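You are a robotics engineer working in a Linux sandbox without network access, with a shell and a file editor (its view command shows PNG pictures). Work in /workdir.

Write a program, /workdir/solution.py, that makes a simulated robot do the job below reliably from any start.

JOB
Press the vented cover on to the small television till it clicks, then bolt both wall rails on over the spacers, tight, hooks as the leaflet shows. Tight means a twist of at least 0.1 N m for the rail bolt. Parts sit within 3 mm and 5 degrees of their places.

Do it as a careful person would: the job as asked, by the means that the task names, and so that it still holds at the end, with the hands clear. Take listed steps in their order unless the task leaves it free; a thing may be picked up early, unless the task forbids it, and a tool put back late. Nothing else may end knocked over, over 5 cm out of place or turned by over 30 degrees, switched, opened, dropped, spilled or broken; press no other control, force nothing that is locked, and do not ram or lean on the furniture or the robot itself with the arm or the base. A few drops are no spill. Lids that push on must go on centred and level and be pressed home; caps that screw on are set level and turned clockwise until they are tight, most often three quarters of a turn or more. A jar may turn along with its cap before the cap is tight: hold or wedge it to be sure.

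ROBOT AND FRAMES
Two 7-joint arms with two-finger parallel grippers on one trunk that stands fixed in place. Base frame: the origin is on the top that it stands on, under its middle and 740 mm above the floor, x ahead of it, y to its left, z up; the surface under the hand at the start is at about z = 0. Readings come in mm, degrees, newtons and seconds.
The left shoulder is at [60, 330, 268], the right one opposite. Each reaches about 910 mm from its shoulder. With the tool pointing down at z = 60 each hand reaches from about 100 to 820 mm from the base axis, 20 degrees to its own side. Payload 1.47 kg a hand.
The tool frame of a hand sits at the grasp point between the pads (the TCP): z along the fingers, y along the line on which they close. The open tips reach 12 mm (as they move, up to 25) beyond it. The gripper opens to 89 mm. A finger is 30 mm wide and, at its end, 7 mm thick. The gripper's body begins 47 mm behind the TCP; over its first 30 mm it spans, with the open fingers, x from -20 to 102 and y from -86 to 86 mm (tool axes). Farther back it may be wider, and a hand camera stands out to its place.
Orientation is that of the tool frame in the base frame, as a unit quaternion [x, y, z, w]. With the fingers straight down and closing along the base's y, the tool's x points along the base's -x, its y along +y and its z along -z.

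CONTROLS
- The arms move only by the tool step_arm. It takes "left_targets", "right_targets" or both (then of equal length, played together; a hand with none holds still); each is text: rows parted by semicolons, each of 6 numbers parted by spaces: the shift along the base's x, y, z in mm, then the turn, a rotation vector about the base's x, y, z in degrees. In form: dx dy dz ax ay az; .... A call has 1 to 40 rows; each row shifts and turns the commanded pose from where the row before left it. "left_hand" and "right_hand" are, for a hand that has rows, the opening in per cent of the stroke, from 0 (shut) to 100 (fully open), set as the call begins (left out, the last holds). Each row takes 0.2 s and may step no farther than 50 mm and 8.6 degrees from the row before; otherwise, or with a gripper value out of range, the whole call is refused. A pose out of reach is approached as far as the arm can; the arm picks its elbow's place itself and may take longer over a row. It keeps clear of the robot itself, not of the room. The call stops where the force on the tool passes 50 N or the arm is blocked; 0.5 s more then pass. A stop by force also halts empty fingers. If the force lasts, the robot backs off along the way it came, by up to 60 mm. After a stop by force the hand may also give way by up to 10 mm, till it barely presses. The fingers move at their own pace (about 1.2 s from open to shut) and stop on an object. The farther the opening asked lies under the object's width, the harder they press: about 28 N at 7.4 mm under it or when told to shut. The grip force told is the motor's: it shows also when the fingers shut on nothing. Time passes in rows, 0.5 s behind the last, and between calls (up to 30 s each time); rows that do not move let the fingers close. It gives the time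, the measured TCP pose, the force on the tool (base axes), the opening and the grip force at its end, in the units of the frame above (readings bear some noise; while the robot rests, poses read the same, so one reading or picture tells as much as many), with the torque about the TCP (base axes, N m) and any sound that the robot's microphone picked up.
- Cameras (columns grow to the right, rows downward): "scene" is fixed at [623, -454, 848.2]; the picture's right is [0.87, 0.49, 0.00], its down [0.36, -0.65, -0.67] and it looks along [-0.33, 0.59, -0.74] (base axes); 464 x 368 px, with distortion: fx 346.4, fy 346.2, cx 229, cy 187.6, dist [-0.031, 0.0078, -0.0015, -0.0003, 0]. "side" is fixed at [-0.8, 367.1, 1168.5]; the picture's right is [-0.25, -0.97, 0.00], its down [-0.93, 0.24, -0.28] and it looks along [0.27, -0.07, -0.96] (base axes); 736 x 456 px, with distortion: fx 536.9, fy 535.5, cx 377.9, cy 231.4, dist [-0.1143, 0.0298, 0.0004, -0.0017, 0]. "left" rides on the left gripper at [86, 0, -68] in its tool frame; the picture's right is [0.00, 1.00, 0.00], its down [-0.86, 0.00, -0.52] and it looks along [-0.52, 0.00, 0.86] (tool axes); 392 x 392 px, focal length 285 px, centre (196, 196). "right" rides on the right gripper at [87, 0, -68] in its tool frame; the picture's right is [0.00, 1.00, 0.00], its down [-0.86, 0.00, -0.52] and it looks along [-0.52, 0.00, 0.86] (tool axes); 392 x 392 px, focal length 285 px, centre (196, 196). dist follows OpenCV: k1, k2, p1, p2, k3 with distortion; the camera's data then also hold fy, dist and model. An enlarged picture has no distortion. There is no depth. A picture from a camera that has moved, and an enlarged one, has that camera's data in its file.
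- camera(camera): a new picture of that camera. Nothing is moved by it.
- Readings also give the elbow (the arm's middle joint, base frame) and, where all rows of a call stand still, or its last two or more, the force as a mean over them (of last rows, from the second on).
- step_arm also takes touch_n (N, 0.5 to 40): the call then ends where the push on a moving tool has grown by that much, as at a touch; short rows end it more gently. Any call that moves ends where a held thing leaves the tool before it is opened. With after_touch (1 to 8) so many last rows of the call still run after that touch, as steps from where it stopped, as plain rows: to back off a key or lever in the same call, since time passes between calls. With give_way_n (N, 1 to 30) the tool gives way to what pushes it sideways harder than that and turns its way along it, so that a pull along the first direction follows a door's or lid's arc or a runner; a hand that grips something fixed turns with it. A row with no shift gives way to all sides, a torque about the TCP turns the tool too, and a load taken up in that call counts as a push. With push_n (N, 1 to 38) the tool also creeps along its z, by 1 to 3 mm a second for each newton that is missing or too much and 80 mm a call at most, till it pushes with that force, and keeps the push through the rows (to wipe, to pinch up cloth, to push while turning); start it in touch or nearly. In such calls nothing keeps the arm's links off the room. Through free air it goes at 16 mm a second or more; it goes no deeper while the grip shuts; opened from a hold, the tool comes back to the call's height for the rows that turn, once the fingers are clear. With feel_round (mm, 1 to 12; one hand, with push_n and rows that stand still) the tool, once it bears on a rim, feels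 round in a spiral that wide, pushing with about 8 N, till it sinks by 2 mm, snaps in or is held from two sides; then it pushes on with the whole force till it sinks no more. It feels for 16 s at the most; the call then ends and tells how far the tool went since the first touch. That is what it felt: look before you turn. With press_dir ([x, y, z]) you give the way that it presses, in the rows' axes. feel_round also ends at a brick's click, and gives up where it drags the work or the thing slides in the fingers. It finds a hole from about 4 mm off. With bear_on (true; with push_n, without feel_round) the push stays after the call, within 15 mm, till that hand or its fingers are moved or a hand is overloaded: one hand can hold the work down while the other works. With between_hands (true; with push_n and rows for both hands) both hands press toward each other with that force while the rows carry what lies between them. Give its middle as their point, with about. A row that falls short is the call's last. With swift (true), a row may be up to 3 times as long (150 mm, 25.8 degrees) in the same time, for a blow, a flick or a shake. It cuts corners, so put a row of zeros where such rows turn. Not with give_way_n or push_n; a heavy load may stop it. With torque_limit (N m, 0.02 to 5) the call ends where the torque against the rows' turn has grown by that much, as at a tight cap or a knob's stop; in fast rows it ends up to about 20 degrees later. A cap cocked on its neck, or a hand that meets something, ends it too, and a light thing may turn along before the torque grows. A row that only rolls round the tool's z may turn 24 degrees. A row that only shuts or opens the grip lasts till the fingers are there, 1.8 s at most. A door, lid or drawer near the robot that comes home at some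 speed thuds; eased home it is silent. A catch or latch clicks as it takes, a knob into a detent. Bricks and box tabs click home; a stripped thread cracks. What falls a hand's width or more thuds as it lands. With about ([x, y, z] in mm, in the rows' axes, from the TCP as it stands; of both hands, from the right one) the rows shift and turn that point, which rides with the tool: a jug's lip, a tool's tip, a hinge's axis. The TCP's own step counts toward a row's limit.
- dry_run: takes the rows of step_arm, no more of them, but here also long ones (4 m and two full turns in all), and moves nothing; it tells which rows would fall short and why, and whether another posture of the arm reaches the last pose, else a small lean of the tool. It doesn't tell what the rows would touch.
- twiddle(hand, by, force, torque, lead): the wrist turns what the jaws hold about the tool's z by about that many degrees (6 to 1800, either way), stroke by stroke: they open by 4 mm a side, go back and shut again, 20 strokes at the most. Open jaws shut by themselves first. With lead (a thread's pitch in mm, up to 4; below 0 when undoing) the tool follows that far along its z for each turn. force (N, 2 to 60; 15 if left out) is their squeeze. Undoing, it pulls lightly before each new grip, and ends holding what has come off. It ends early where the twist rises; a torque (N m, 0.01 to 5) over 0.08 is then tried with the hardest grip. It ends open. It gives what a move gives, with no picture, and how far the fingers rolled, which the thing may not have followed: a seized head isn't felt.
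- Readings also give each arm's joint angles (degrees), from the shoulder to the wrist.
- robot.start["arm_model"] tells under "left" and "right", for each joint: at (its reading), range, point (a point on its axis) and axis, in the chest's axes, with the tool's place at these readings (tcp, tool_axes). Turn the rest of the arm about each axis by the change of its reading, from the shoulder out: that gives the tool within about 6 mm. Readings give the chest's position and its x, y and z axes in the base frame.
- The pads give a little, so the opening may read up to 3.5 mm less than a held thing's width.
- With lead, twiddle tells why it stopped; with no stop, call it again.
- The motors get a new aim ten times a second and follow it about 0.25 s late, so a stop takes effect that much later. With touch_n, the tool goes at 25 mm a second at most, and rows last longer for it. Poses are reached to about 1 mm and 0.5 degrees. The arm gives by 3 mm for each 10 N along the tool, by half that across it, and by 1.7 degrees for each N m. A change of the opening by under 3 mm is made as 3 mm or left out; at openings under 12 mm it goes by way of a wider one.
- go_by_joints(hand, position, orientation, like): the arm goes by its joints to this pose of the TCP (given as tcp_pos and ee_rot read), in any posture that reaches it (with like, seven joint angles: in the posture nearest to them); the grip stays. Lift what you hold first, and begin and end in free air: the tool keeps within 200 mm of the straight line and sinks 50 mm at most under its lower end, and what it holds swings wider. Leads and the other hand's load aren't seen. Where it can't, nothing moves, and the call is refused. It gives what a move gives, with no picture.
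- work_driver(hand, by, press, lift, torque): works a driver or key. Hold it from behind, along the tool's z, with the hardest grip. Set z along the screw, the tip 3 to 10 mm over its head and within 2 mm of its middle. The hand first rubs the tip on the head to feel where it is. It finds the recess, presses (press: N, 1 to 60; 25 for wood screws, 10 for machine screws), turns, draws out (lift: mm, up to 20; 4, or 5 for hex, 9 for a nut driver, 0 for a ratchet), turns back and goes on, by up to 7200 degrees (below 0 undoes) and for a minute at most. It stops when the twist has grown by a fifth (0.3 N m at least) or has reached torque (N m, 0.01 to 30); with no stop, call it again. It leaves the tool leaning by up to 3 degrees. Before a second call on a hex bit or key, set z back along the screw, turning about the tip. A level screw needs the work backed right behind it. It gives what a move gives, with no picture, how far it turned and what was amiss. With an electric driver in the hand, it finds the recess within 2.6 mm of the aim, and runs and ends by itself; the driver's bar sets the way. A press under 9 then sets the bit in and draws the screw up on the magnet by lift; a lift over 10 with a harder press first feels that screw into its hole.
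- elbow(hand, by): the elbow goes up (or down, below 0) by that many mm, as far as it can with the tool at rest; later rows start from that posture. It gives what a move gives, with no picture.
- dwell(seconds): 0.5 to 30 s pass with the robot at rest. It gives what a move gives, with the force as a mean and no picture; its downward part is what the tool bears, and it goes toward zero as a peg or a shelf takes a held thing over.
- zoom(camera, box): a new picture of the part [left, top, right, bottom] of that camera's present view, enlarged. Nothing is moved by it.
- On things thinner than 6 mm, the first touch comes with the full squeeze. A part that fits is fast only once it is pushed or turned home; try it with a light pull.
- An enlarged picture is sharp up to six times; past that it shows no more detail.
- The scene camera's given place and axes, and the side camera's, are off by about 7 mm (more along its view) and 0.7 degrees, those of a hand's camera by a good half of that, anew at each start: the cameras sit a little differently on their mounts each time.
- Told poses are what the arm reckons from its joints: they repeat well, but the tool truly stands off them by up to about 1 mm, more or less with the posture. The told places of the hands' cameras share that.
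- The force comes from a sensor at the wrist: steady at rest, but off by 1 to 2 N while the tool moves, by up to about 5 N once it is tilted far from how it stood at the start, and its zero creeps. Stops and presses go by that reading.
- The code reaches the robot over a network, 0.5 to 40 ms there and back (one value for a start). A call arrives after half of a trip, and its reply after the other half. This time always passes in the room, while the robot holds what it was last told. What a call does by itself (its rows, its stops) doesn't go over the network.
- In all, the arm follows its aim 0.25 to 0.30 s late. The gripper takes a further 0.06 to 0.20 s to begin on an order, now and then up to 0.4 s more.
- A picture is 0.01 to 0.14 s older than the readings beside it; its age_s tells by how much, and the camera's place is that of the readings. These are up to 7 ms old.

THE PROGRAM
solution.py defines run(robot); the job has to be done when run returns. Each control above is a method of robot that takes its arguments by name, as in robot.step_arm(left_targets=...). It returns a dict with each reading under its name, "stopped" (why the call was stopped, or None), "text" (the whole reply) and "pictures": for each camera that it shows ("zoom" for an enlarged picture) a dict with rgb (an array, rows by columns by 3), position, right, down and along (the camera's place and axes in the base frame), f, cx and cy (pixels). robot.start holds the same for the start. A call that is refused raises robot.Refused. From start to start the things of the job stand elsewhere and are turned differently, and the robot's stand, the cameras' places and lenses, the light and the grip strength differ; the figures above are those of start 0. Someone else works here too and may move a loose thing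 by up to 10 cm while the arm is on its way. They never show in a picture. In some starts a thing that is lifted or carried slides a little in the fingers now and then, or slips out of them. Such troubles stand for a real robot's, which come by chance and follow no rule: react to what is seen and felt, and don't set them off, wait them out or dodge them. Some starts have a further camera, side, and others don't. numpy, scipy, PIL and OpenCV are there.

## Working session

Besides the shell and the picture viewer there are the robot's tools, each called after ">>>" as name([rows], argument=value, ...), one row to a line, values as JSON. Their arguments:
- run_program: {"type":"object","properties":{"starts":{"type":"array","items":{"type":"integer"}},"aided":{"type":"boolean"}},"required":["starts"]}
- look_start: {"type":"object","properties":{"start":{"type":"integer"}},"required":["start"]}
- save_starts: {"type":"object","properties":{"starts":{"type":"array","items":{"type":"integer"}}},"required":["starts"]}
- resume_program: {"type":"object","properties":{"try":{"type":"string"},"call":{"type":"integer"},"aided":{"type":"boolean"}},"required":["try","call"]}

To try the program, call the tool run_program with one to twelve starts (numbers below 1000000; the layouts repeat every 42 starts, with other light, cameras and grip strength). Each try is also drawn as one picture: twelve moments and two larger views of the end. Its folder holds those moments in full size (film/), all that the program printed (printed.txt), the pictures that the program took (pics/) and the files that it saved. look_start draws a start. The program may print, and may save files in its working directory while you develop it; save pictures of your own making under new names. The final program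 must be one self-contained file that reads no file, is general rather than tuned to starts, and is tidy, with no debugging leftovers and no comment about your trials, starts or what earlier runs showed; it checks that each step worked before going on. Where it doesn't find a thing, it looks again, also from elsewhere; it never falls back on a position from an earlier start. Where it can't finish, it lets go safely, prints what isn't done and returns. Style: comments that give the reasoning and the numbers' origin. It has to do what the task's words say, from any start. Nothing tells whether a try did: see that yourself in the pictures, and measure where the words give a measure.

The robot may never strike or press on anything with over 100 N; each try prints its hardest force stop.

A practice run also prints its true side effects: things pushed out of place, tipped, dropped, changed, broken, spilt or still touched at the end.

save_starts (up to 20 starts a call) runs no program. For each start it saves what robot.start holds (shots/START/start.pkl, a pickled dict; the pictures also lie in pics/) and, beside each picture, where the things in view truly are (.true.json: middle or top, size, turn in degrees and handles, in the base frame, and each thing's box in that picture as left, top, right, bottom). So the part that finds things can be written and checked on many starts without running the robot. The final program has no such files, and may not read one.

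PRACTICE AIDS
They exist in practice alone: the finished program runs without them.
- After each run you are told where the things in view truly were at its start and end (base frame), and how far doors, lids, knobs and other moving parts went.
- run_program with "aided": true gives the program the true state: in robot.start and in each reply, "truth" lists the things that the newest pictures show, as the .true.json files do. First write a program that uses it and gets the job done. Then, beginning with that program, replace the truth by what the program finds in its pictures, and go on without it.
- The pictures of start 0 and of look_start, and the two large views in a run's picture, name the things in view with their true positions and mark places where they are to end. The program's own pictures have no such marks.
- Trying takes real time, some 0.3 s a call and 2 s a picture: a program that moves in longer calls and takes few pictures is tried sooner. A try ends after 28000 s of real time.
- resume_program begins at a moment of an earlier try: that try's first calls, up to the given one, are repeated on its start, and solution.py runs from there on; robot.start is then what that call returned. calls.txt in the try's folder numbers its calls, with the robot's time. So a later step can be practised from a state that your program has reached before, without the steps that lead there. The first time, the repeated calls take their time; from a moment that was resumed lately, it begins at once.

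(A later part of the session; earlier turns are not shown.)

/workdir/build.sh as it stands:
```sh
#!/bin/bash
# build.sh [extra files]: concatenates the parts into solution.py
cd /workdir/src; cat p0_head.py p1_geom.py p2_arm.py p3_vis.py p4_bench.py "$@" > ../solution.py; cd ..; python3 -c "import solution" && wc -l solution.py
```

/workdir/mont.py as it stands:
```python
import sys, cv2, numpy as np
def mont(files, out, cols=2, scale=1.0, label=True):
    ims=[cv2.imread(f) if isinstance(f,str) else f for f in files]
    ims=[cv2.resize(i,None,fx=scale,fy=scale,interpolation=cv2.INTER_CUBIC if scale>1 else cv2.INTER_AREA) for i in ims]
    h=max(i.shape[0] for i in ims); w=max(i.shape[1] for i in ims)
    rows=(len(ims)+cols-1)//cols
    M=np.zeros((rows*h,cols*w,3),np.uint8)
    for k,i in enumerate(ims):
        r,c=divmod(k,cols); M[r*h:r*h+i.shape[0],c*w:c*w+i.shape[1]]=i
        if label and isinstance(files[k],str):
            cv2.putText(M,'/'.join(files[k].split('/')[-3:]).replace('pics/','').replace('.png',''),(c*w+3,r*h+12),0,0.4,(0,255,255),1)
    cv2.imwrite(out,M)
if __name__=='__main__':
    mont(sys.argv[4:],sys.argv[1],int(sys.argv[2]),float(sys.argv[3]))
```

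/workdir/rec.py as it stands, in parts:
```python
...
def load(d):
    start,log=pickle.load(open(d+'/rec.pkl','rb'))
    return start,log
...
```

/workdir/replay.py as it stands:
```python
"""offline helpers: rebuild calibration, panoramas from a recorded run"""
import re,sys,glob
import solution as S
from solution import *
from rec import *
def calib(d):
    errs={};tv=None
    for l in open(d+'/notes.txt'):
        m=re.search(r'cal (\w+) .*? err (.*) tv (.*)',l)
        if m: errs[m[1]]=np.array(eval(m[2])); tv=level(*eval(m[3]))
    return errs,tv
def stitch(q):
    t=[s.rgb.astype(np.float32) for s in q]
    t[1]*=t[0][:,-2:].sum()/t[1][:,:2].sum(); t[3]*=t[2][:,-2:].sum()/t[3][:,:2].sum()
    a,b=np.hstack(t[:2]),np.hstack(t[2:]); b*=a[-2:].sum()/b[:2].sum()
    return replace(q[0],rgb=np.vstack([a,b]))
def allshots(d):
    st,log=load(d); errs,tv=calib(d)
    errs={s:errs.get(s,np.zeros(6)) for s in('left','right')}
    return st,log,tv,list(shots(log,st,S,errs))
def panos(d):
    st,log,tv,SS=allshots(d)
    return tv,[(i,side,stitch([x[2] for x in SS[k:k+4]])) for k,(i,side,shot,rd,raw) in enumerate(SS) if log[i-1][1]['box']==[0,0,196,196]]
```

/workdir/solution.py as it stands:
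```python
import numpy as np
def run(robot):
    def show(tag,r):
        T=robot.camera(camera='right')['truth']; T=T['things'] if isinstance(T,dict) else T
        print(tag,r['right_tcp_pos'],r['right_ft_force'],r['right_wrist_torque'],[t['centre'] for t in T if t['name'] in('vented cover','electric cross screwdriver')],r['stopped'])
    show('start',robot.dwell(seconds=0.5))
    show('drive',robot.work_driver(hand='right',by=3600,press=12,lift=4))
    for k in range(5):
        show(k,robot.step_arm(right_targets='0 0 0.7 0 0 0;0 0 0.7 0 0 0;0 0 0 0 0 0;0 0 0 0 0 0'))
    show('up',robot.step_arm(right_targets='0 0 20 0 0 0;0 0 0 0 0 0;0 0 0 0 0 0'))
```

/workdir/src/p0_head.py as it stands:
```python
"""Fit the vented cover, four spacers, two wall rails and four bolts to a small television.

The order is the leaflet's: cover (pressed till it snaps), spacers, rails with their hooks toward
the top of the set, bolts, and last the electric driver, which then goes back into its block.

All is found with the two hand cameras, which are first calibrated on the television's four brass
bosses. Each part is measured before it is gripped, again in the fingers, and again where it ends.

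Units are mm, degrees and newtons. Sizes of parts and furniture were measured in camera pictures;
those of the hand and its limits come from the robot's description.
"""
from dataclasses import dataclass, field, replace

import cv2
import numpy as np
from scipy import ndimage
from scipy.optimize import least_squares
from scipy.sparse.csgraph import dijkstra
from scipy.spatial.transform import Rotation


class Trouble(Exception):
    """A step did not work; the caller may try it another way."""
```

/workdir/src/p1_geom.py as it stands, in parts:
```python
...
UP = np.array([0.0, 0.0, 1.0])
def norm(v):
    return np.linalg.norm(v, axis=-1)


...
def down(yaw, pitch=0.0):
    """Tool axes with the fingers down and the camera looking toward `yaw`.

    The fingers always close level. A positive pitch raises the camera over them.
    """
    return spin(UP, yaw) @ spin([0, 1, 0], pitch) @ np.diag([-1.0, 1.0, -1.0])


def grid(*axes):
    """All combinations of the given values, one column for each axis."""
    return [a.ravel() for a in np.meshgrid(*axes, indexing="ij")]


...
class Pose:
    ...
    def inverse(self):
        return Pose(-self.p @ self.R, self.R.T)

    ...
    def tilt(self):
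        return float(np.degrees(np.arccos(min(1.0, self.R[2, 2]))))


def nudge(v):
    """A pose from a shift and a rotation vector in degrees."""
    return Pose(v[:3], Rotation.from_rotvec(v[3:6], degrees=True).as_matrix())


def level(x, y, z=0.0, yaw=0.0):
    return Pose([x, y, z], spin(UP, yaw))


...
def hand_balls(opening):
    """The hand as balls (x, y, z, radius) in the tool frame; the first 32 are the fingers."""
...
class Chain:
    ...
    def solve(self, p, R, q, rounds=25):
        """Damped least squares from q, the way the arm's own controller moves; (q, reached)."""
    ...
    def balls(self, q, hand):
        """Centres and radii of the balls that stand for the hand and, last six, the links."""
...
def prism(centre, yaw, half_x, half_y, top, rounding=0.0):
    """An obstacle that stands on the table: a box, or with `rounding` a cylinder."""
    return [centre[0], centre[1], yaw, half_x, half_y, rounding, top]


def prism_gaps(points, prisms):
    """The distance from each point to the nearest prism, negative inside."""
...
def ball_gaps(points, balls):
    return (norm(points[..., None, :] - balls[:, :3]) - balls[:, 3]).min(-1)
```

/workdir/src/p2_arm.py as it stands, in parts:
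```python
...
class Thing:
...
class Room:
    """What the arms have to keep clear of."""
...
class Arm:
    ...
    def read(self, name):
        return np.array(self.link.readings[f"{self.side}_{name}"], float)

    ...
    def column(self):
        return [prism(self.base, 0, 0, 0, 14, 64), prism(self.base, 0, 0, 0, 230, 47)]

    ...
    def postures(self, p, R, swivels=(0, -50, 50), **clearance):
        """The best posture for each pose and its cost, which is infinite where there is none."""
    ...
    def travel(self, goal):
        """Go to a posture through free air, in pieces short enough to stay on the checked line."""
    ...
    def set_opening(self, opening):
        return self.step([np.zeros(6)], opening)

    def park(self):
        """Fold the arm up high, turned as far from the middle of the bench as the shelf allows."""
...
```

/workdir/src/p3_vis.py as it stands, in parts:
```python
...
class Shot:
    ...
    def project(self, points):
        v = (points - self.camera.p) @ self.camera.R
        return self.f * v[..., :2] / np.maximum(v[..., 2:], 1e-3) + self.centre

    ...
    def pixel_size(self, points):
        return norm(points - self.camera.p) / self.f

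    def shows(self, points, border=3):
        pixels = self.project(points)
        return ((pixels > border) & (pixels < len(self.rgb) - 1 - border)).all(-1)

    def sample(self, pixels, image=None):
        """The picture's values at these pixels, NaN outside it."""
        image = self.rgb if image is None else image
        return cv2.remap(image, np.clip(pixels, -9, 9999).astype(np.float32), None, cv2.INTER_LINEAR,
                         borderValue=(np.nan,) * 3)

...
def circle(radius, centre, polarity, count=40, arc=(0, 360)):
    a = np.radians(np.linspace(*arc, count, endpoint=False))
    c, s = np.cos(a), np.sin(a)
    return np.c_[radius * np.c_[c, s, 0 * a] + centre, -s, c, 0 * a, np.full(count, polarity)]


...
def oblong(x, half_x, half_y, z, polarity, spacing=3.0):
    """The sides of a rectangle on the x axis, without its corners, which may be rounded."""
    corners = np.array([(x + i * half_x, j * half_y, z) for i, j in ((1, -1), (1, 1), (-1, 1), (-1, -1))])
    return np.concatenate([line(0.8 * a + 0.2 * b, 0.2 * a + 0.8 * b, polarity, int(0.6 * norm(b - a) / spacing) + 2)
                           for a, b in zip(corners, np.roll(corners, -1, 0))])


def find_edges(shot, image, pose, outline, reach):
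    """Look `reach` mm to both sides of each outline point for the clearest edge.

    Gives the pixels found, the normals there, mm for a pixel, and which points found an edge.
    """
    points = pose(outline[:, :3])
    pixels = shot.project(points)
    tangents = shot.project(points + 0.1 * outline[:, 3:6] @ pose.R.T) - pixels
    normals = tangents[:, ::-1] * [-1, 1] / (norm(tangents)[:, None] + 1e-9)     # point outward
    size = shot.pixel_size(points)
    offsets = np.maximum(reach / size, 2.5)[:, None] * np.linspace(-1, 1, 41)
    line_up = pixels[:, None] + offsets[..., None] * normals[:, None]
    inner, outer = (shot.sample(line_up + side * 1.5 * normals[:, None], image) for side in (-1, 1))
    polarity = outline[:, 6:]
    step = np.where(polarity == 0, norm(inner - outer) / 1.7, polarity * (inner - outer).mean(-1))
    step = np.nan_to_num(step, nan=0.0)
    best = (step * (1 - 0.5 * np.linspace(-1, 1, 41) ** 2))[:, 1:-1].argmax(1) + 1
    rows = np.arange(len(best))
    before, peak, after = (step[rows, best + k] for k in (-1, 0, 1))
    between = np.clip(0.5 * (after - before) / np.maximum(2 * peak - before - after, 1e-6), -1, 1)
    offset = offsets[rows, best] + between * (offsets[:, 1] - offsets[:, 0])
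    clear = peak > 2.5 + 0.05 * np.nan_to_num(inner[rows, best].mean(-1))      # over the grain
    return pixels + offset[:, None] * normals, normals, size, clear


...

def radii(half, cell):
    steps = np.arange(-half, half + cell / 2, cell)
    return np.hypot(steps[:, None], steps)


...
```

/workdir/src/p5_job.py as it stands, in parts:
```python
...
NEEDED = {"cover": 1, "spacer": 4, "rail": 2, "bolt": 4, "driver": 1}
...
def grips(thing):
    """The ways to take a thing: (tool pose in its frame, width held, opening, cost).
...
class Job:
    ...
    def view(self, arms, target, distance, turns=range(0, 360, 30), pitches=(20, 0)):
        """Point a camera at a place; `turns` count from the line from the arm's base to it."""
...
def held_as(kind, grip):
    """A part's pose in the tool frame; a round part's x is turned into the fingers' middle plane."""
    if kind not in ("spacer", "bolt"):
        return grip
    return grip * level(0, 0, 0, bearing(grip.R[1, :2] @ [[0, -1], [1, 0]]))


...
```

View /workdir/v/a.png

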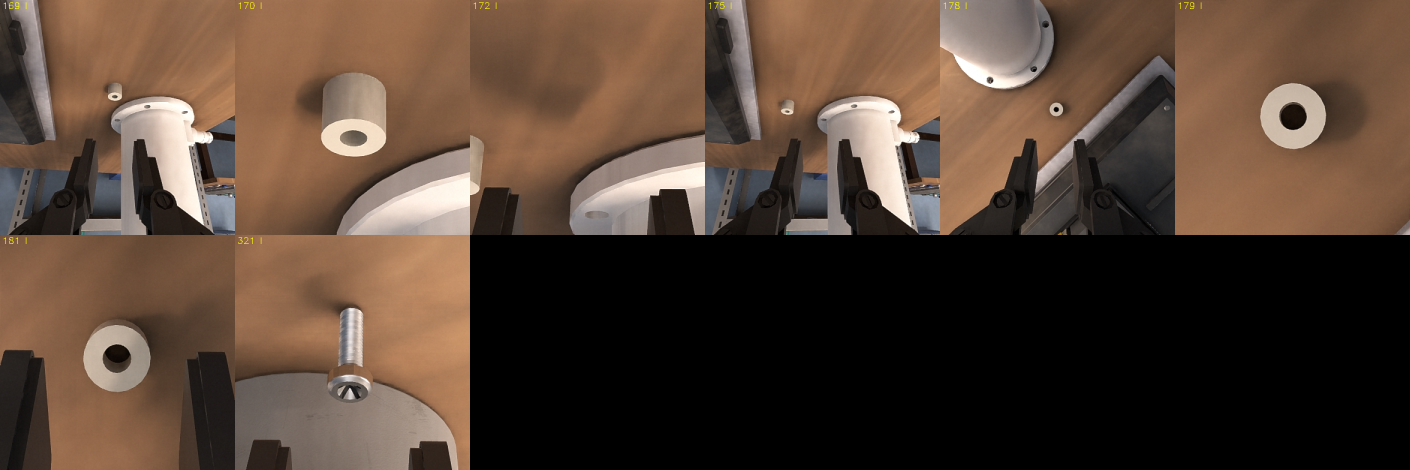

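```bash
cd /workdir; python3 - <<'E'
from rec import *
st,log=load('runs/016_start107')
for i in (184,): print(log[i-1][1], log[i-1][2]['text'], list(log[i-1][2]))
E
cat > src/x_dry.py <<'E'


def run(robot):
    import pickle
    J = Job(robot); J.room.tv = level(350, 210); J.room.surveyed = True
    arm = J.arms[1]; out = []
    arm.other.park()
    for target in ([260., 330, 150], [200., 0, 150]):
      for yaw, pitch in ((0, 0), (90, 0), (180, 0), (180, 30), (0, -30), (135, 30), (225, 0), (45, -20)):
        q, cost = arm.postures(np.array([target]), down(yaw, pitch)[None])
        if not np.isfinite(cost[0]): continue
        try: arm.travel(q[0])
        except Trouble as t: print(t); continue
        for opening in (28, 88):
          arm.set_opening(opening)
          for z in (30, 120):
            rows = f"0 0 {z-150} 0 0 0;" + ";".join(["-5 0 0 0 0 0"] * 39)
            r = robot.dry_run(left_targets=rows)
            out.append((target, yaw, pitch, opening, z, arm.q, r))
    print(out[0][-1], out[5][-1]['text'])
    pickle.dump((robot.start, out), open('dry.pkl', 'wb'))
E
./build.sh p5_job.py x_dry.py
```

```text
{'touch_n': 7, 'left_targets': '-10.607 10.607 -25.981 0.000 0.000 -0.000;0.000 0.000 0.000 0.000 0.000 0.000'} time: 217.1
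left_tcp_pos: [177.4, 307.6, 48.1]
left_ee_rot: [0.37, 0.892, 0.099, -0.24]
left_ft_force: [-0.1, 0.0, 0.3]
left_wrist_torque: [-0.01, -0.04, 0.0]
left_opening: 26.4
left_finger_force: 0.1
left_joint angles: [-7.1, -29.9, 41.8, 174.0, 11.5, 59.3, 152.0]
left_elbow: [-46.9, 280.9, 541.0]
left hand out of reach, approached as far as the arm can: row 1 (row 1: the arm would meet the robot's body; short by 15.0 mm and 0.0 degrees)
right_tcp_pos: [125.6, -571.2, 449.9]
right_ee_rot: [0.794, -0.607, -0.001, -0.001]
right_ft_force: [-0.3, 0.2, 0.1]
right_wrist_torque: [-0.04, -0.04, 0.01]
right_opening: 88.7
right_finger_force: 0.0
right_joint angles: [-74.5, -37.4, -0.2, 112.3, -0.1, 105.2, 0.2]
right_elbow: [22.9, -198.9, 532.9]
left joints allow a turn about the tool's z of: [310.0, 0.0]
chest position: [0.2, -0.1, 268.0]
chest axes: [[1.0, 0.0, 0.0], [0.0, 1.0, 0.0], [0.0, 0.0, 1.0]] ['stopped', 'text', 'time', 'left_tcp_pos', 'left_ee_rot', 'left_ft_force', 'left_wrist_torque', 'left_opening', 'left_finger_force', 'left_joint angles', 'left_elbow', 'left hand out of reach, approached as far as the arm can', 'right_tcp_pos', 'right_ee_rot', 'right_ft_force', 'right_wrist_torque', 'right_opening', 'right_finger_force', 'right_joint angles', 'right_elbow', "left joints allow a turn about the tool's z of", 'chest position', 'chest axes', 'truth', 'pictures']
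1474 solution.py
```

>>> run_program(starts=[23], aided=true)

```text
start 23: the program ran to its end; ended at 85 s after 89 calls; force stops 0; side effects: none; picture: runs/018_start23/film.png
truly, at the start (base frame, mm): rail spacer middle [365.0, 583.0, 7.0], turned -2.0 degrees; rail spacer middle [355.0, 499.0, 7.0], turned -40.0 degrees; rail spacer middle [304.0, 490.0, 7.0], turned 1.0 degrees; rail spacer middle [134.0, 268.0, 7.0], turned -28.0 degrees; short wall rail middle [421.0, -252.0, 13.0], turned -3.0 degrees; short wall rail middle [265.0, -293.0, 13.0], turned 73.0 degrees; vented cover middle [106.0, 578.0, 19.0], turned 105.0 degrees; rail bolt middle [173.0, -73.0, 13.0], turned -107.0 degrees; rail bolt middle [58.0, -49.0, 13.0], turned 14.0 degrees; rail bolt middle [122.0, -146.0, 13.0], turned 55.0 degrees; rail bolt middle [440.0, -118.0, 13.0], turned 6.0 degrees; electric cross screwdriver middle [531.0, -126.0, 159.0], turned -121.0 degrees; way bar (green end pushed in: it drives in; red: o middle [527.0, -123.0, 108.0], slid to 5.0 (shut -5.0, open 5.0); small television middle [357.0, 210.0, 33.0], turned -90.0 degrees; electric cross screwdriver shaft middle [531.0, -126.0, 55.0], turned to 0.0 degrees (shut 0.0, open 360.0); leaflet middle [631.0, 210.0, 133.0], turned -90.0 degrees
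truly, at the end (base frame, mm): rail spacer middle [365.0, 583.0, 7.0], turned -2.0 degrees; rail spacer middle [355.0, 499.0, 7.0], turned -40.0 degrees; rail spacer middle [304.0, 490.0, 7.0], turned 1.0 degrees; rail spacer middle [134.0, 268.0, 7.0], turned -28.0 degrees; short wall rail middle [421.0, -252.0, 13.0], turned -3.0 degrees; short wall rail middle [265.0, -293.0, 13.0], turned 73.0 degrees; vented cover middle [106.0, 578.0, 19.0], turned 105.0 degrees; rail bolt middle [173.0, -73.0, 13.0], turned -107.0 degrees; rail bolt middle [58.0, -49.0, 13.0], turned 14.0 degrees; rail bolt middle [122.0, -146.0, 13.0], turned 55.0 degrees; rail bolt middle [440.0, -118.0, 13.0], turned 6.0 degrees; small television middle [357.0, 210.0, 33.0], turned -90.0 degrees; way bar (green end pushed in: it drives in; red: o middle [527.0, -123.0, 108.0], slid to 5.0 (shut -5.0, open 5.0); electric cross screwdriver middle [531.0, -126.0, 159.0], turned -121.0 degrees; electric cross screwdriver shaft middle [531.0, -126.0, 55.0], turned to 0.0 degrees (shut 0.0, open 360.0); tool block middle [532.0, -126.0, 35.0], turned -121.0 degrees
truly, parts that move: way bar (green end pushed in: it drives in; red: o slides from -5 (shut) to 5 (open) mm: 5 at the start, 5 to 5 on the way, 5 at the end; electric cross screwdriver shaft turns from 0 (shut) to 360 (open) degrees: 0 at the start, 0 to 0 on the way, 0 at the end
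, 14, 15, 16, 17, 18, 19, 20, 21, 22, 23, 24, 25, 26, 27, 28, 29, 30, 31, 32, 33, 34, 35, 36, 37, 38, 39, 40 (row 1: the arm would meet the robot's body; short by 30.0 mm and 0.0 degrees; no clear posture reaches the last pose from here)", 'truth': [{'name': 'rail spacer', 'centre': [365.0, 583.0, 7.0], 'size': [16.0, 16.0, 14.0], 'yaw': -2.0, 'tilt': 0, 'foot_top_z': [0.0, 14.0]}, {'name': 'rail spacer', 'centre': [355.0, 499.0, 7.0], 'size': [16.0, 16.0, 14.0], 'yaw': -40.0, 'tilt': 0, 'foot_top_z': [0.0, 14.0]}, {'name': 'rail spacer', 'centre': [304.0, 490.0, 7.0], 'size': [16.0, 16.0, 14.0], 'yaw': 1.0, 'tilt': 0, 'foot_top_z': [0.0, 14.0]}, {'name': 'rail spacer', 'centre': [134.0, 268.0, 7.0], 'size': [16.0, 16.0, 14.0], 'yaw': -28.0, 'tilt': 0, 'foot_top_z': [0.0, 14.0]}, {'name': 'short wall rail', 'centre': [421.0, -252.0, 13.0], 'size': [34.0, 200.0, 26.0], 'yaw': -3.0, 'tilt': 0, 'foot_top_z': [0.0, 26.0]}, {'name': 'short wall rail', 'centre': [265.0, -293.0, 13.0], 'size': [34.0, 200.0, 26.0], 'yaw': 73.0, 'tilt': 0, 'foot_top_z': [0.0, 26.0]}, {'name': 'vented cover', 'centre': [106.0, 578.0, 19.0], 'size': [170.0, 160.0, 39.0], 'yaw': 105.0, 'tilt': 0, 'foot_top_z': [0.0, 39.0]}, {'name': 'rail bolt', 'centre': [173.0, -73.0, 13.0], 'size': [11.0, 11.0, 26.0], 'yaw': -107.0, 'tilt': 0, 'foot_top_z': [0.0, 26.0]}, {'name': 'rail bolt', 'centre': [58.0, -49.0, 13.0], 'size': [11.0, 11.0, 26.0], 'yaw': 14.0, 'tilt': 0, 'foot_top_z': [0.0, 26.0]}, {'name': 'rail bolt', 'centre': [122.0, -146.0, 13.0], 'size': [11.0, 11.0, 26.0], 'yaw': 55.0, 'tilt': 0, 'foot_top_z': [0.0, 26.0]}, {'name': 'rail bolt', 'centre': [440.0, -118.0, 13.0], 'size': [11.0, 11.0, 26.0], 'yaw': 6.0, 'tilt': 0, 'foot_top_z': [0.0, 26.0]}, {'name': 'small television', 'centre': [357.0, 210.0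, 33.0], 'size': [440.0, 276.0, 45.0], 'yaw': -90.0, 'tilt': 0, 'foot_top_z': [10.0, 55.0]}, {'name': 'leaflet', 'centre': [631.0, 210.0, 133.0], 'size': [420.0, 193.0, 265.0], 'yaw': -90.0, 'tilt': 0, 'foot_top_z': [0.0, 265.0]}, {'name': 'cross screwdriver', 'centre': [543.0, 574.0, 15.0], 'size': [204.0, 34.0, 31.0], 'yaw': -60.0, 'tilt': 0, 'foot_top_z': [0.0, 31.0], 'handles': [[515.0, 623.0, 15.0]]}], 'pictures': {}} left hand would fall short: row 14, 15, 16, 17, 18, 19, 20, 21, 22, 23, 24, 25, 26, 27, 28, 29, 30, 31, 32, 33, 34, 35, 36, 37, 38, 39, 40 (row 14: the arm would meet the robot's body; short by 3.0 mm and 0.0 degrees; no clear posture reaches the last pose from here)
```

```bash
cd /workdir; cat > /tmp/d.py <<'E'
import sys; sys.path.insert(0,'/workdir')
from solution import *
import pickle,re
st,out=pickle.load(open('runs/018_start23/dry.pkl','rb'))
class R: start=st
J=Job(R); arm=J.arms[1]
print(st['arm_model']['left']['range'])
for target,yaw,pitch,op,z,q,r in out:
    m=re.search(r'\(row (\d+): (.*?); short by (\S+) mm',r['text'])
    if not m: print(target,yaw,pitch,op,z,'free'); continue
    k=int(m[1]); short=float(m[3])
    p=np.array(target,float); p[2]=z
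    if k==1: p[2]+=short
    else: p[0]-=5*(k-1)-short
    Rm=down(yaw,pitch)
    for w in np.linspace(0,1,8)[1:]: q,ok=arm.chain.solve(np.array([target+w*(p-target)]),Rm[None],q)
    c,rad=arm.chain.balls(q,hand_balls(op)); c=c[0]
    g=prism_gaps(c[:-6],arm.column())-rad[:-6]; s=norm(c[:-6]-arm.chain.shoulder)-80-rad[:-6]
    f=prism_gaps(c,[prism((0,0),0,0,0,130,50)])-rad; ma=ball_gaps(c,J.room.mast)-rad
    print(target[1],yaw,pitch,op,z,k,m[2][:22],p.round(),*[f'{n}{v.min():.0f}@{v.argmin()}' for n,v in(('col',g),('sh',s),('foot',f),('mast',ma)) if v.min()<70],'j4',q[0,3].round())
E
python3 /tmp/d.py
```

```text
[[-175.0, 175.0], [-116.0, 118.0], [-175.0, 175.0], [-3.0, 181.0], [-175.0, 175.0], [-95.0, 178.0], [-175.0, 175.0]]
330 0 0 28 30 1 the arm would meet the [260. 330.  60.] col42@41 sh65@44 mast-11@47 j4 177.0
330 0 0 28 120 7 the arm would meet the [235. 330. 120.] col20@41 sh16@41 mast57@47 j4 177.0
330 0 0 88 30 1 the arm would meet the [260. 330.  60.] col42@41 sh65@44 mast-11@47 j4 177.0
330 0 0 88 120 7 the arm would meet the [235. 330. 120.] col20@41 sh16@41 mast57@47 j4 177.0
330 90 0 28 30 7 joint 4 at its end (1  [234. 330.  30.] sh61@44 j4 177.0
330 90 0 28 120 14 the arm would meet the [198. 330. 120.] col53@37 sh26@39 j4 177.0
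330 90 0 88 30 7 joint 4 at its end (1  [234. 330.  30.] col53@37 sh61@44 j4 177.0
330 90 0 88 120 11 the arm would meet the [215. 330. 120.] col33@37 sh34@39 j4 177.0
330 180 0 28 30 7 joint 4 at its end (1  [234. 330.  30.] sh61@44 mast-50@47 j4 177.0
330 180 0 28 120 17 the arm would meet the [184. 330. 120.] col55@40 sh25@40 j4 177.0
330 180 0 88 30 7 joint 4 at its end (1  [234. 330.  30.] sh61@44 mast-50@47 j4 177.0
330 180 0 88 120 17 the arm would meet the [184. 330. 120.] col55@40 sh25@40 j4 177.0
330 225 0 28 30 7 joint 4 at its end (1  [234. 330.  30.] sh61@44 mast-50@47 j4 177.0
330 225 0 28 120 18 joint 2, 4 at its end  [180. 330. 120.] col50@34 sh23@35 j4 177.0
330 225 0 88 30 7 joint 4 at its end (1  [234. 330.  30.] sh61@44 mast-50@47 j4 177.0
330 225 0 88 120 18 joint 2, 4 at its end  [180. 330. 120.] col42@33 sh23@35 j4 177.0
0 0 0 28 30 17 the arm would meet the [123.   0.  30.] foot-38@41 mast-7@41 j4 157.0
0 0 0 28 120 22 the arm would meet the [100.   0. 120.] foot34@41 mast-14@41 j4 154.0
0 0 0 88 30 17 the arm would meet the [123.   0.  30.] foot-38@41 mast-7@41 j4 157.0
0 0 0 88 120 22 the arm would meet the [100.   0. 120.] foot34@41 mast-14@41 j4 154.0
0 90 0 28 30 22 the arm would meet the [98.  0. 30.] foot-10@38 mast15@38 j4 157.0
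0 90 0 28 120 29 the arm would meet the [ 65.   0. 120.] foot-12@27 mast-5@37 j4 154.0
0 90 0 88 30 19 the arm would meet the [117.   0.  30.] foot-19@37 mast21@37 j4 157.0
0 90 0 88 120 25 the arm would meet the [ 83.   0. 120.] foot-18@12 mast-17@37 j4 154.0
0 180 0 28 30 28 the arm would meet the [71.  0. 30.] foot-23@40 mast-5@40 j4 158.0
0 180 0 28 120 32 the arm would meet the [ 48.   0. 120.] foot-13@10 mast-3@40 j4 154.0
0 180 0 88 30 28 the arm would meet the [71.  0. 30.] foot-23@40 mast-5@40 j4 158.0
0 180 0 88 120 32 the arm would meet the [ 48.   0. 120.] foot6@15 mast-3@40 j4 154.0
0 180 30 28 30 13 the arm would meet the [146.   0.  30.] foot-6@40 mast-19@44 j4 152.0
0 180 30 28 120 17 the arm would meet the [124.   0. 120.] foot32@38 mast-18@44 j4 153.0
0 180 30 88 30 13 the arm would meet the [146.   0.  30.] foot-6@40 mast-19@44 j4 152.0
0 180 30 88 120 17 the arm would meet the [124.   0. 120.] foot32@38 mast-18@44 j4 153.0
0 0 -30 28 30 5 the arm would meet the [187.   0.  30.] foot4@41 mast21@44 j4 152.0
0 0 -30 28 120 13 the arm would meet the [145.   0. 120.] foot-18@41 mast-10@41 j4 153.0
0 0 -30 88 30 5 the arm would meet the [187.   0.  30.] foot4@41 mast21@44 j4 152.0
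0 0 -30 88 120 13 the arm would meet the [145.   0. 120.] foot-18@41 mast-10@41 j4 153.0
0 135 30 28 30 21 the arm would meet the [106.   0.  30.] foot-30@39 mast-4@39 j4 171.0
0 135 30 28 120 28 the arm would meet the [ 70.   0. 120.] foot-8@29 mast-14@38 j4 170.0
0 135 30 88 30 21 the arm would meet the [108.   0.  30.] foot-29@39 mast-3@39 j4 171.0
0 135 30 88 120 28 the arm would meet the [ 70.   0. 120.] foot-15@26 mast-14@38 j4 170.0
0 225 0 28 30 26 the arm would meet the [83.  0. 30.] foot-19@34 mast7@34 j4 158.0
0 225 0 28 120 32 the arm would meet the [ 49.   0. 120.] foot-25@0 mast-7@34 j4 154.0
0 225 0 88 30 23 the arm would meet the [94.  0. 30.] foot-8@34 mast17@34 j4 157.0
0 225 0 88 120 35 the arm would meet the [ 35.   0. 120.] foot-22@1 mast-21@34 j4 154.0
0 45 -20 28 30 22 the arm would meet the [101.   0.  30.] foot-23@39 mast-13@50 j4 144.0
0 45 -20 28 120 29 the arm would meet the [ 65.   0. 120.] foot-13@31 mast-32@50 j4 141.0
0 45 -20 88 30 22 the arm would meet the [101.   0.  30.] foot-23@39 mast-13@50 j4 144.0
0 45 -20 88 120 29 the arm would meet the [ 65.   0. 120.] foot-18@19 mast-32@50 j4 141.0
```

```bash
cd /workdir; cat > /tmp/d.py <<'E'
import sys; sys.path.insert(0,'/workdir')
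from solution import *
from rec import *
import glob
for d in sorted(glob.glob('runs/01[56]_*')):
  st,log=load(d)
  class R: start=st
  J=Job(R)
  for i,(n,kw,r) in enumerate(log,1):
    if isinstance(r,str): continue
    for k in r:
      if 'out of reach' in k:
        arm=J.arms[k.startswith('left')]; q=np.array(r[arm.side+'_joint angles']); op=r[arm.side+'_opening']
        c,rad=arm.chain.balls(q,hand_balls(op)); c=c[0]
        g=prism_gaps(c[:-6],arm.column())-rad[:-6]; s=norm(c[:-6]-arm.chain.shoulder)-80-rad[:-6]
        f=prism_gaps(c,[prism((0,0),0,0,0,130,50)])-rad; ma=ball_gaps(c,J.room.mast)-rad
        print(d[5:],i,arm.side,r[arm.side+'_tcp_pos'],q.round(),r[k][-75:],*[f'{n}{v.min():.0f}@{v.argmin()}' for n,v in(('col',g),('sh',s),('foot',f),('mast',ma)) if v.min()<70])
E
python3 /tmp/d.py
```

```text
016_start107 184 left [177.4, 307.6, 48.1] [ -7. -30.  42. 174.  12.  59. 152.] w 1: the arm would meet the robot's body; short by 15.0 mm and 0.0 degrees) col18@41 sh44@41
016_start107 326 left [59.8, -50.4, 57.8] [ 74.  10.   9. 136.  19.  49.  38.] w 1: the arm would meet the robot's body; short by 11.0 mm and 0.0 degrees) foot6@0 mast38@50
```

```bash
cd /workdir; cat > src/x_dry.py <<'E'


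def run(robot):
    import pickle, re
    J = Job(robot); J.room.tv = level(350, 210); J.room.surveyed = True
    out = []
    for arm in J.arms:
      arm.other.park(); sg = np.sign(arm.base[1])
      arm.set_opening(26)
      for y in (50, 100, 140):
        for yaw, pitch in ((180, 0), (90 * -sg, 0), (90 * sg, 0), (180, 30), (0, -30), (-135 * sg, 30), (-135 * sg, 0)):
          target = [200., y * sg, 130]
          q, cost = arm.postures(np.array([target]), down(yaw, pitch)[None])
          if not np.isfinite(cost[0]): continue
          try: arm.travel(q[0])
          except Trouble as t: continue
          for z in (42, 110):
            rows = f"0 0 {z-130} 0 0 0;" + ";".join(["-5 0 0 0 0 0"] * 39)
            r = robot.dry_run(**{arm.side + "_targets": rows})
            out.append((arm.side, target, yaw, pitch, 26, z, arm.q, dict(text=r['text'])))
    pickle.dump((robot.start, out), open('dry.pkl', 'wb'))
E
./build.sh p5_job.py x_dry.py
```

```text
1474 solution.py
```

>>> run_program(starts=[23], aided=true)

```text
start 23: the program ran to its end; ended at 154 s after 134 calls; force stops 0; side effects: none; picture: runs/019_start23/film.png
truly, at the start (base frame, mm): rail spacer middle [365.0, 583.0, 7.0], turned -2.0 degrees; rail spacer middle [355.0, 499.0, 7.0], turned -40.0 degrees; rail spacer middle [304.0, 490.0, 7.0], turned 1.0 degrees; rail spacer middle [134.0, 268.0, 7.0], turned -28.0 degrees; short wall rail middle [421.0, -252.0, 13.0], turned -3.0 degrees; short wall rail middle [265.0, -293.0, 13.0], turned 73.0 degrees; vented cover middle [106.0, 578.0, 19.0], turned 105.0 degrees; rail bolt middle [173.0, -73.0, 13.0], turned -107.0 degrees; rail bolt middle [58.0, -49.0, 13.0], turned 14.0 degrees; rail bolt middle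 [122.0, -146.0, 13.0], turned 55.0 degrees; rail bolt middle [440.0, -118.0, 13.0], turned 6.0 degrees; electric cross screwdriver middle [531.0, -126.0, 159.0], turned -121.0 degrees; way bar (green end pushed in: it drives in; red: o middle [527.0, -123.0, 108.0], slid to 5.0 (shut -5.0, open 5.0); small television middle [357.0, 210.0, 33.0], turned -90.0 degrees; electric cross screwdriver shaft middle [531.0, -126.0, 55.0], turned to 0.0 degrees (shut 0.0, open 360.0); leaflet middle [631.0, 210.0, 133.0], turned -90.0 degrees
truly, at the end (base frame, mm): rail spacer middle [365.0, 583.0, 7.0], turned -2.0 degrees; rail spacer middle [355.0, 499.0, 7.0], turned -40.0 degrees; rail spacer middle [304.0, 490.0, 7.0], turned 1.0 degrees; rail spacer middle [134.0, 268.0, 7.0], turned -28.0 degrees; short wall rail middle [421.0, -252.0, 13.0], turned -3.0 degrees; short wall rail middle [265.0, -293.0, 13.0], turned 73.0 degrees; vented cover middle [106.0, 578.0, 19.0], turned 105.0 degrees; rail bolt middle [173.0, -73.0, 13.0], turned -107.0 degrees; rail bolt middle [58.0, -49.0, 13.0], turned 14.0 degrees; rail bolt middle [122.0, -146.0, 13.0], turned 55.0 degrees; rail bolt middle [440.0, -118.0, 13.0], turned 6.0 degrees; small television middle [357.0, 210.0, 33.0], turned -90.0 degrees; way bar (green end pushed in: it drives in; red: o middle [527.0, -123.0, 108.0], slid to 5.0 (shut -5.0, open 5.0); electric cross screwdriver middle [531.0, -126.0, 159.0], turned -121.0 degrees; leaflet middle [631.0, 210.0, 133.0], turned -90.0 degrees; electric cross screwdriver shaft middle [531.0, -126.0, 55.0], turned to 0.0 degrees (shut 0.0, open 360.0)
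truly, parts that move: way bar (green end pushed in: it drives in; red: o slides from -5 (shut) to 5 (open) mm: 5 at the start, 5 to 5 on the way, 5 at the end; electric cross screwdriver shaft turns from 0 (shut) to 360 (open) degrees: 0 at the start, 0 to 0 on the way, 0 at the end
```

```bash
cd /workdir; cat > /tmp/d.py <<'E'
import sys; sys.path.insert(0,'/workdir')
from solution import *
import pickle,re
st,out=pickle.load(open('runs/019_start23/dry.pkl','rb'))
out+=[('left',*o) for o in pickle.load(open('runs/018_start23/dry.pkl','rb'))[1] if o[0][1]==0]
class R: start=st
J=Job(R); C=[]
for side,target,yaw,pitch,op,z,q,r in out:
    arm=J.arms[side=='left']
    m=re.search(r'\(row (\d+): (.*?); short by (\S+) mm',r['text'])
    k,short=(int(m[1]),float(m[3])) if m else (41,0)
    if k==1 or (m and 'meet' not in m[2]): continue
    p=np.array(target,float); p[2]=z; p[0]-=5*(k-1)-short
    Rm=down(yaw,pitch)
    for w in np.linspace(0,1,8)[1:]: q,ok=arm.chain.solve(np.array([target+w*(p-target)]),Rm[None],q)
    c,rad=arm.chain.balls(q,hand_balls(op)); C.append((side,p,yaw,pitch,bool(m),c[0],rad))
pickle.dump(C,open('/tmp/C.pkl','wb'))
def gap(c,rad,hx,hy,top,r0,cy=0):
    f=prism_gaps(c,[prism((0,0),0,0,0,70,r0),prism((0,cy),0,hx,hy,top)])-rad; ma=ball_gaps(c[32:],J.room.mast)-rad[32:]
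    return min(f.min(),ma.min())
best=[]
for hx in range(15,45,5):
  for hy in range(50,120,10):
    for cy in range(-30,31,10):
      for top in (110,120,130,140):
        g=np.array([gap(c,rad,hx,hy,top,45,cy) for *_,hit,c,rad in C if hit]); best.append((np.std(g)+g.max()-np.median(g),hx,hy,cy,top,np.median(g),g.max(),g.min()))
for b in sorted(best)[:5]: print(np.round(b))
_,hx,hy,cy,top=sorted(best)[0][:5]
print([(s[0],p.round().tolist(),int(y),pi,round(float(gap(c,rad,hx,hy,top,45,cy)))) for s,p,y,pi,hit,c,rad in C if hit and abs(gap(c,rad,hx,hy,top,45,cy)+8)>12])
E
python3 /tmp/d.py
```

```text
[ 31.  15.  50.   0. 110. -13.   9. -39.]
[ 31.  15.  50.   0. 130. -13.   9. -39.]
[ 32.  15.  50. -10. 140. -13.   9. -39.]
[ 32.  15.  50.  10. 140. -13.   9. -39.]
[ 32.  15.  50. -10. 130. -13.   9. -39.]
[('r', [95.0, -50.0, 110.0], 180, 30, -21), ('r', [111.0, -50.0, 42.0], 0, -30, -24), ('r', [95.0, -50.0, 110.0], 0, -30, -21), ('r', [110.0, -50.0, 42.0], 135, 30, -25), ('r', [83.0, -50.0, 110.0], 135, 30, -36), ('l', [95.0, 50.0, 110.0], 180, 30, -21), ('l', [111.0, 50.0, 42.0], 0, -30, -24), ('l', [95.0, 50.0, 110.0], 0, -30, -21), ('l', [109.0, 50.0, 42.0], -135, 30, -26), ('l', [80.0, 50.0, 110.0], -135, 30, -39), ('l', [88.0, 100.0, 110.0], -135, 30, -20), ('l', [187.0, 0.0, 30.0], 0, -30, 9), ('l', [187.0, 0.0, 30.0], 0, -30, 9), ('l', [35.0, 0.0, 120.0], 225, 0, -21), ('l', [65.0, 0.0, 120.0], 45, -20, -32), ('l', [65.0, 0.0, 120.0], 45, -20, -32)]
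```

```bash
cd /workdir; cat > /tmp/e.py <<'E'
import sys; sys.path.insert(0,'/workdir')
from solution import *
import pickle
C=pickle.load(open('/tmp/C.pkl','rb')); room=Room()
for s,p,y,pi,hit,c,rad in C:
    if s[0]=='r' or p[1]==0 and pi==-30:
        f=prism_gaps(c,[prism((0,0),0,0,0,130,50)])-rad; ma=ball_gaps(c,room.mast)-rad
        if hit: print(p.round().astype(int).tolist(),int(y),pi,f'foot{f.min():.0f}@{f.argmin()} mast{ma.min():.0f}@{ma.argmin()}',end=' | ')
E
python3 /tmp/e.py
```

```text
[60, -50, 42] 180 0 foot-22@34 mast3@34 | [30, -50, 110] 180 0 foot-19@20 mast-5@34 | [61, -50, 42] 90 0 foot-24@38 mast1@38 | [10, -50, 110] 90 0 foot-15@26 mast-13@38 | [66, -50, 42] -90 0 foot-21@34 mast5@34 | [9, -50, 110] -90 0 foot-14@25 mast-14@34 | [111, -50, 42] 180 30 foot-21@35 mast-19@44 | [95, -50, 110] 180 30 foot11@33 mast-21@44 | [111, -50, 42] 0 -30 foot-24@41 mast-19@44 | [95, -50, 110] 0 -30 foot-22@41 mast-21@44 | [110, -50, 42] 135 30 foot-22@39 mast-25@50 | [83, -50, 110] 135 30 foot10@37 mast-36@50 | [49, -50, 42] 135 0 foot-18@34 mast-1@40 | [30, -50, 110] 135 0 foot-9@20 mast-5@40 | [29, -100, 42] -90 0 foot-42@41 mast-16@41 | [10, -100, 110] -90 0 foot24@41 mast-19@41 | [107, -100, 42] 135 30 foot-6@40 mast-17@44 | [89, -100, 110] 135 30 foot28@34 mast-20@44 | [80, -140, 42] 135 30 foot11@35 mast-7@44 | [60, -140, 110] 135 30 foot38@34 mast-10@44 | [187, 0, 30] 0 -30 foot4@41 mast21@44 | [145, 0, 120] 0 -30 foot-18@41 mast-10@41 | [187, 0, 30] 0 -30 foot4@41 mast21@44 | [145, 0, 120] 0 -30 foot-18@41 mast-10@41 | 
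```

```bash
cd /workdir
python3 - <<'E'
p='src/p3_vis.py'; s=open(p).read()
a=s.index("def find_edges"); b=s.index("def radii")
new='''def moved(outline, pose):
    return np.c_[pose(outline[:, :3]), outline[:, 3:6] @ pose.R.T, outline[:, 6]]


def pierced(outline, eye, depth):
    """The rim of a hole as seen from `eye`: where its wall shows, the lower edge bounds the view."""
    inward = np.cross(UP, outline[:, 3:6])
    outline = outline.copy()
    outline[:, 2] -= depth * (((eye - outline[:, :3]) * inward).sum(-1) > 0)
    return outline


def normals_in(shot, points, tangents):
    """Pixels of outline points and the outward normals there."""
    pixels = shot.project(points)
    along = shot.project(points + 0.1 * tangents) - pixels
    return pixels, along[..., ::-1] * [-1, 1] / (norm(along)[..., None] + 1e-9)


def contrast(shot, image, pixels, across, polarity):
    """The step in an image from outside to inside, zero where the picture ends."""
    step = shot.sample(pixels - across, image) - shot.sample(pixels + across, image)
    return np.nan_to_num(np.where(polarity == 0, norm(step) / 1.7, polarity * step.mean(-1)))


def search(shot, outline, start, spans, grain):
    """Try all shifts and turns within `spans`, `grain` mm apart; gives the one with the clearest edges."""
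    steps = grain * np.repeat([1, np.degrees(1 / norm(outline[:, :3]).max())], 3)
    moves = np.column_stack(grid(*(np.linspace(-span, span, 2 * int(np.ceil(span / step)) + 1)
                                   for span, step in zip(spans, steps))))
    band = max(1.5, 0.8 * grain / shot.pixel_size(start.p))
    image = np.log(cv2.GaussianBlur(shot.rgb, (0, 0), band / 2) + 10)
    scores = []
    for some in np.array_split(moves, len(moves) // 3000 + 1):
        R = (start.R @ nudge(some.T).R).mT
        pixels, normals = normals_in(shot, outline[:, :3] @ R + start(some[:, None, :3]), outline[:, 3:6] @ R)
        # Many faint edges count for more than a few glaring ones.
        scores.append(np.tanh(contrast(shot, image, pixels, band * normals, outline[:, 6]) / 0.2).mean(1))
    return moves[np.argmax(np.concatenate(scores) - 0.03 * norm(moves / np.maximum(spans, 1e-9)))]


def find_edges(shot, image, outline, reach):
    """Look `reach` mm to both sides of each outline point for the clearest edge.

    Gives the pixels found, the normals there, and which points found an edge.
    """
    pixels, normals = normals_in(shot, outline[:, :3], outline[:, 3:6])
    offsets = np.maximum(reach / shot.pixel_size(outline[:, :3]), 2.5)[:, None] * np.linspace(-1, 1, 41)
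    line_up = pixels[:, None] + offsets[..., None] * normals[:, None]
    step = contrast(shot, image, line_up, 1.5 * normals[:, None], outline[:, 6:])
    best = (step * (1 - 0.5 * np.linspace(-1, 1, 41) ** 2))[:, 1:-1].argmax(1) + 1
    rows = np.arange(len(best))
    before, peak, after = (step[rows, best + k] for k in (-1, 0, 1))
    between = np.clip(0.5 * (after - before) / np.maximum(2 * peak - before - after, 1e-6), -1, 1)
    found = pixels + (offsets[rows, best] + between * (offsets[:, 1] - offsets[:, 0]))[:, None] * normals
    return found, normals, peak > 2 + 0.04 * shot.sample(found[None], image)[0].mean(-1)    # over the grain


def fit(shot, outline, start, spans, grain):
    """Move an outline on to a picture's edges; gives its pose and the share of points that agree.

    `spans` tells how far each of the shifts and turns in the outline's own frame may be off.
    One more unknown takes up the blur, which makes light patches grow.
    """
    image = cv2.GaussianBlur(shot.rgb, (0, 0), 1.0)
    size = shot.pixel_size(start(outline[:, :3]))
    scales = np.r_[spans, 0.15]
    free = scales > 0

    def unpack(x):
        full = np.zeros(7)
        full[free] = x * scales[free]
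        return start * nudge(full), full[6]

    def misses(x):
        pose, growth = unpack(x)
        across = ((shot.project(pose(outline[:, :3])) - pixels) * normals).sum(-1)
        return across * size + growth * outline[:, 6]

    x = np.r_[search(shot, outline, start, spans, grain), 0][free] / scales[free]
    for reach in grain * np.array([1.5, 0.9, 0.6]):
        pixels, normals, clear = find_edges(shot, image, moved(outline, unpack(x)[0]), reach)
        scale = max(reach / 4, size.mean())
        x = least_squares(lambda x: np.r_[misses(x)[clear] / scale, x], x, loss="cauchy", max_nfev=12).x
    pose = unpack(x)[0]
    agree = clear & (abs(misses(x)) < np.maximum(0.35 * grain, 1.2 * size))
    return pose, float(agree.sum() / max(shot.shows(pose(outline[:, :3])).sum(), len(outline) / 2))


'''
s=s[:a]+new+s[b:]
open(p,'w').write(s)
p='src/p1_geom.py'; s=open(p).read()
s=s.replace("Rotation.from_rotvec(v[3:6], degrees=True)","Rotation.from_rotvec(np.transpose(v[3:6]), degrees=True)")
s=s.replace("np.arccos(min(1.0, self.R[2, 2]))","np.arccos(np.clip(self.R[2, 2], -1, 1))")
open(p,'w').write(s)
E
./build.sh p5_job.py
cat > inhand.py <<'E'
"""collect in-hand pictures of runs/016 with nominal poses"""
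from replay import *
def cases(kinds):
    out=[]
    for d in sorted(glob.glob('runs/016_*')):
        st,log,tv,SS=allshots(d); SH={x[0]:x for x in SS}; n=0
        for l in open(d+'/notes.txt'):
            w=l.split()
            if w[1]=='grip': n=0
            if w[1]=='peek' and w[2] in kinds and int(w[0]) in SH:
                i,side,shot,rd,raw=SH[int(w[0])]; kind=w[2]
                pitch=10*round(np.degrees(np.arcsin(-shot.tool.R[2,0]))/10)
                opts=[held_as(kind,t.inverse()) for t,width,_,c in grips(Thing(kind,level(0,0))) if abs(np.degrees(np.arcsin(-t.R[2,0]))-pitch)<1 and abs(width-rd[side+'_opening'])<4]
                out.append((d[-3:],i,kind,n,shot,opts,l.strip())); n+=1
    return out
def draw(shot,outline,pose,text='',im=None,col=(0,255,0)):
    if im is None: im=np.clip((shot.rgb/255)**0.7*255,0,255).astype(np.uint8)[...,::-1].copy()
    for p in shot.project(pose(outline[:,:3])): cv2.circle(im,np.round(np.clip(p,-999,999)*8).astype(int),6,col,-1,shift=3)
    cv2.putText(im,text,(3,16),0,0.55,(0,255,255),1); return im
if __name__=='__main__': pickle.dump(cases(NEEDED),open('/tmp/cases.pkl','wb'))
E
python3 inhand.py; cat > /tmp/d.py <<'E'
import sys; sys.path.insert(0,'/workdir')
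from inhand import *
from mont import mont
C=pickle.load(open('/tmp/cases.pkl','rb')); import collections; print(collections.Counter(c[2] for c in C))
O={'bolt':np.r_[circle(5.5,[0,0,22],0,12,(120,240)),circle(5.5,[0,0,25],0,12,(-60,60)),circle(4.5,[0,0,26],0,24),circle(3,[0,0,0],0,10,(110,250))],
 'driver':np.r_[oblong(0,21,21,86,0),circle(14,[0,0,70],0),circle(3,[0,0,5],0,12),circle(.3,0,0,4)],
 'cover':np.r_[circle(8.5,[50,50,23],0),circle(8.5,[-50,50,23],0),circle(8.5,[50,-50,23],0),circle(8.5,[-50,-50,23],0),oblong(5,35,18,39,0),oblong(0,80,85,23,0)]}
ims=[]
for kind,sel in(('bolt',(0,5,10)),('driver',(2,9,3)),('cover',(1,5,12))):
    cs=[c for c in C if c[2]==kind]
    for k in sel:
        r,i,_,n,shot,opts,l=cs[k]; ims.append(draw(shot,O[kind],shot.tool*opts[0],f'{r} {i} {n}'))
mont(ims,'v/a.png',3,1.2)
E
python3 /tmp/d.py
```

```text
1487 solution.py
Counter({'spacer': 70, 'bolt': 33, 'cover': 28, 'rail': 28, 'driver': 14})
```

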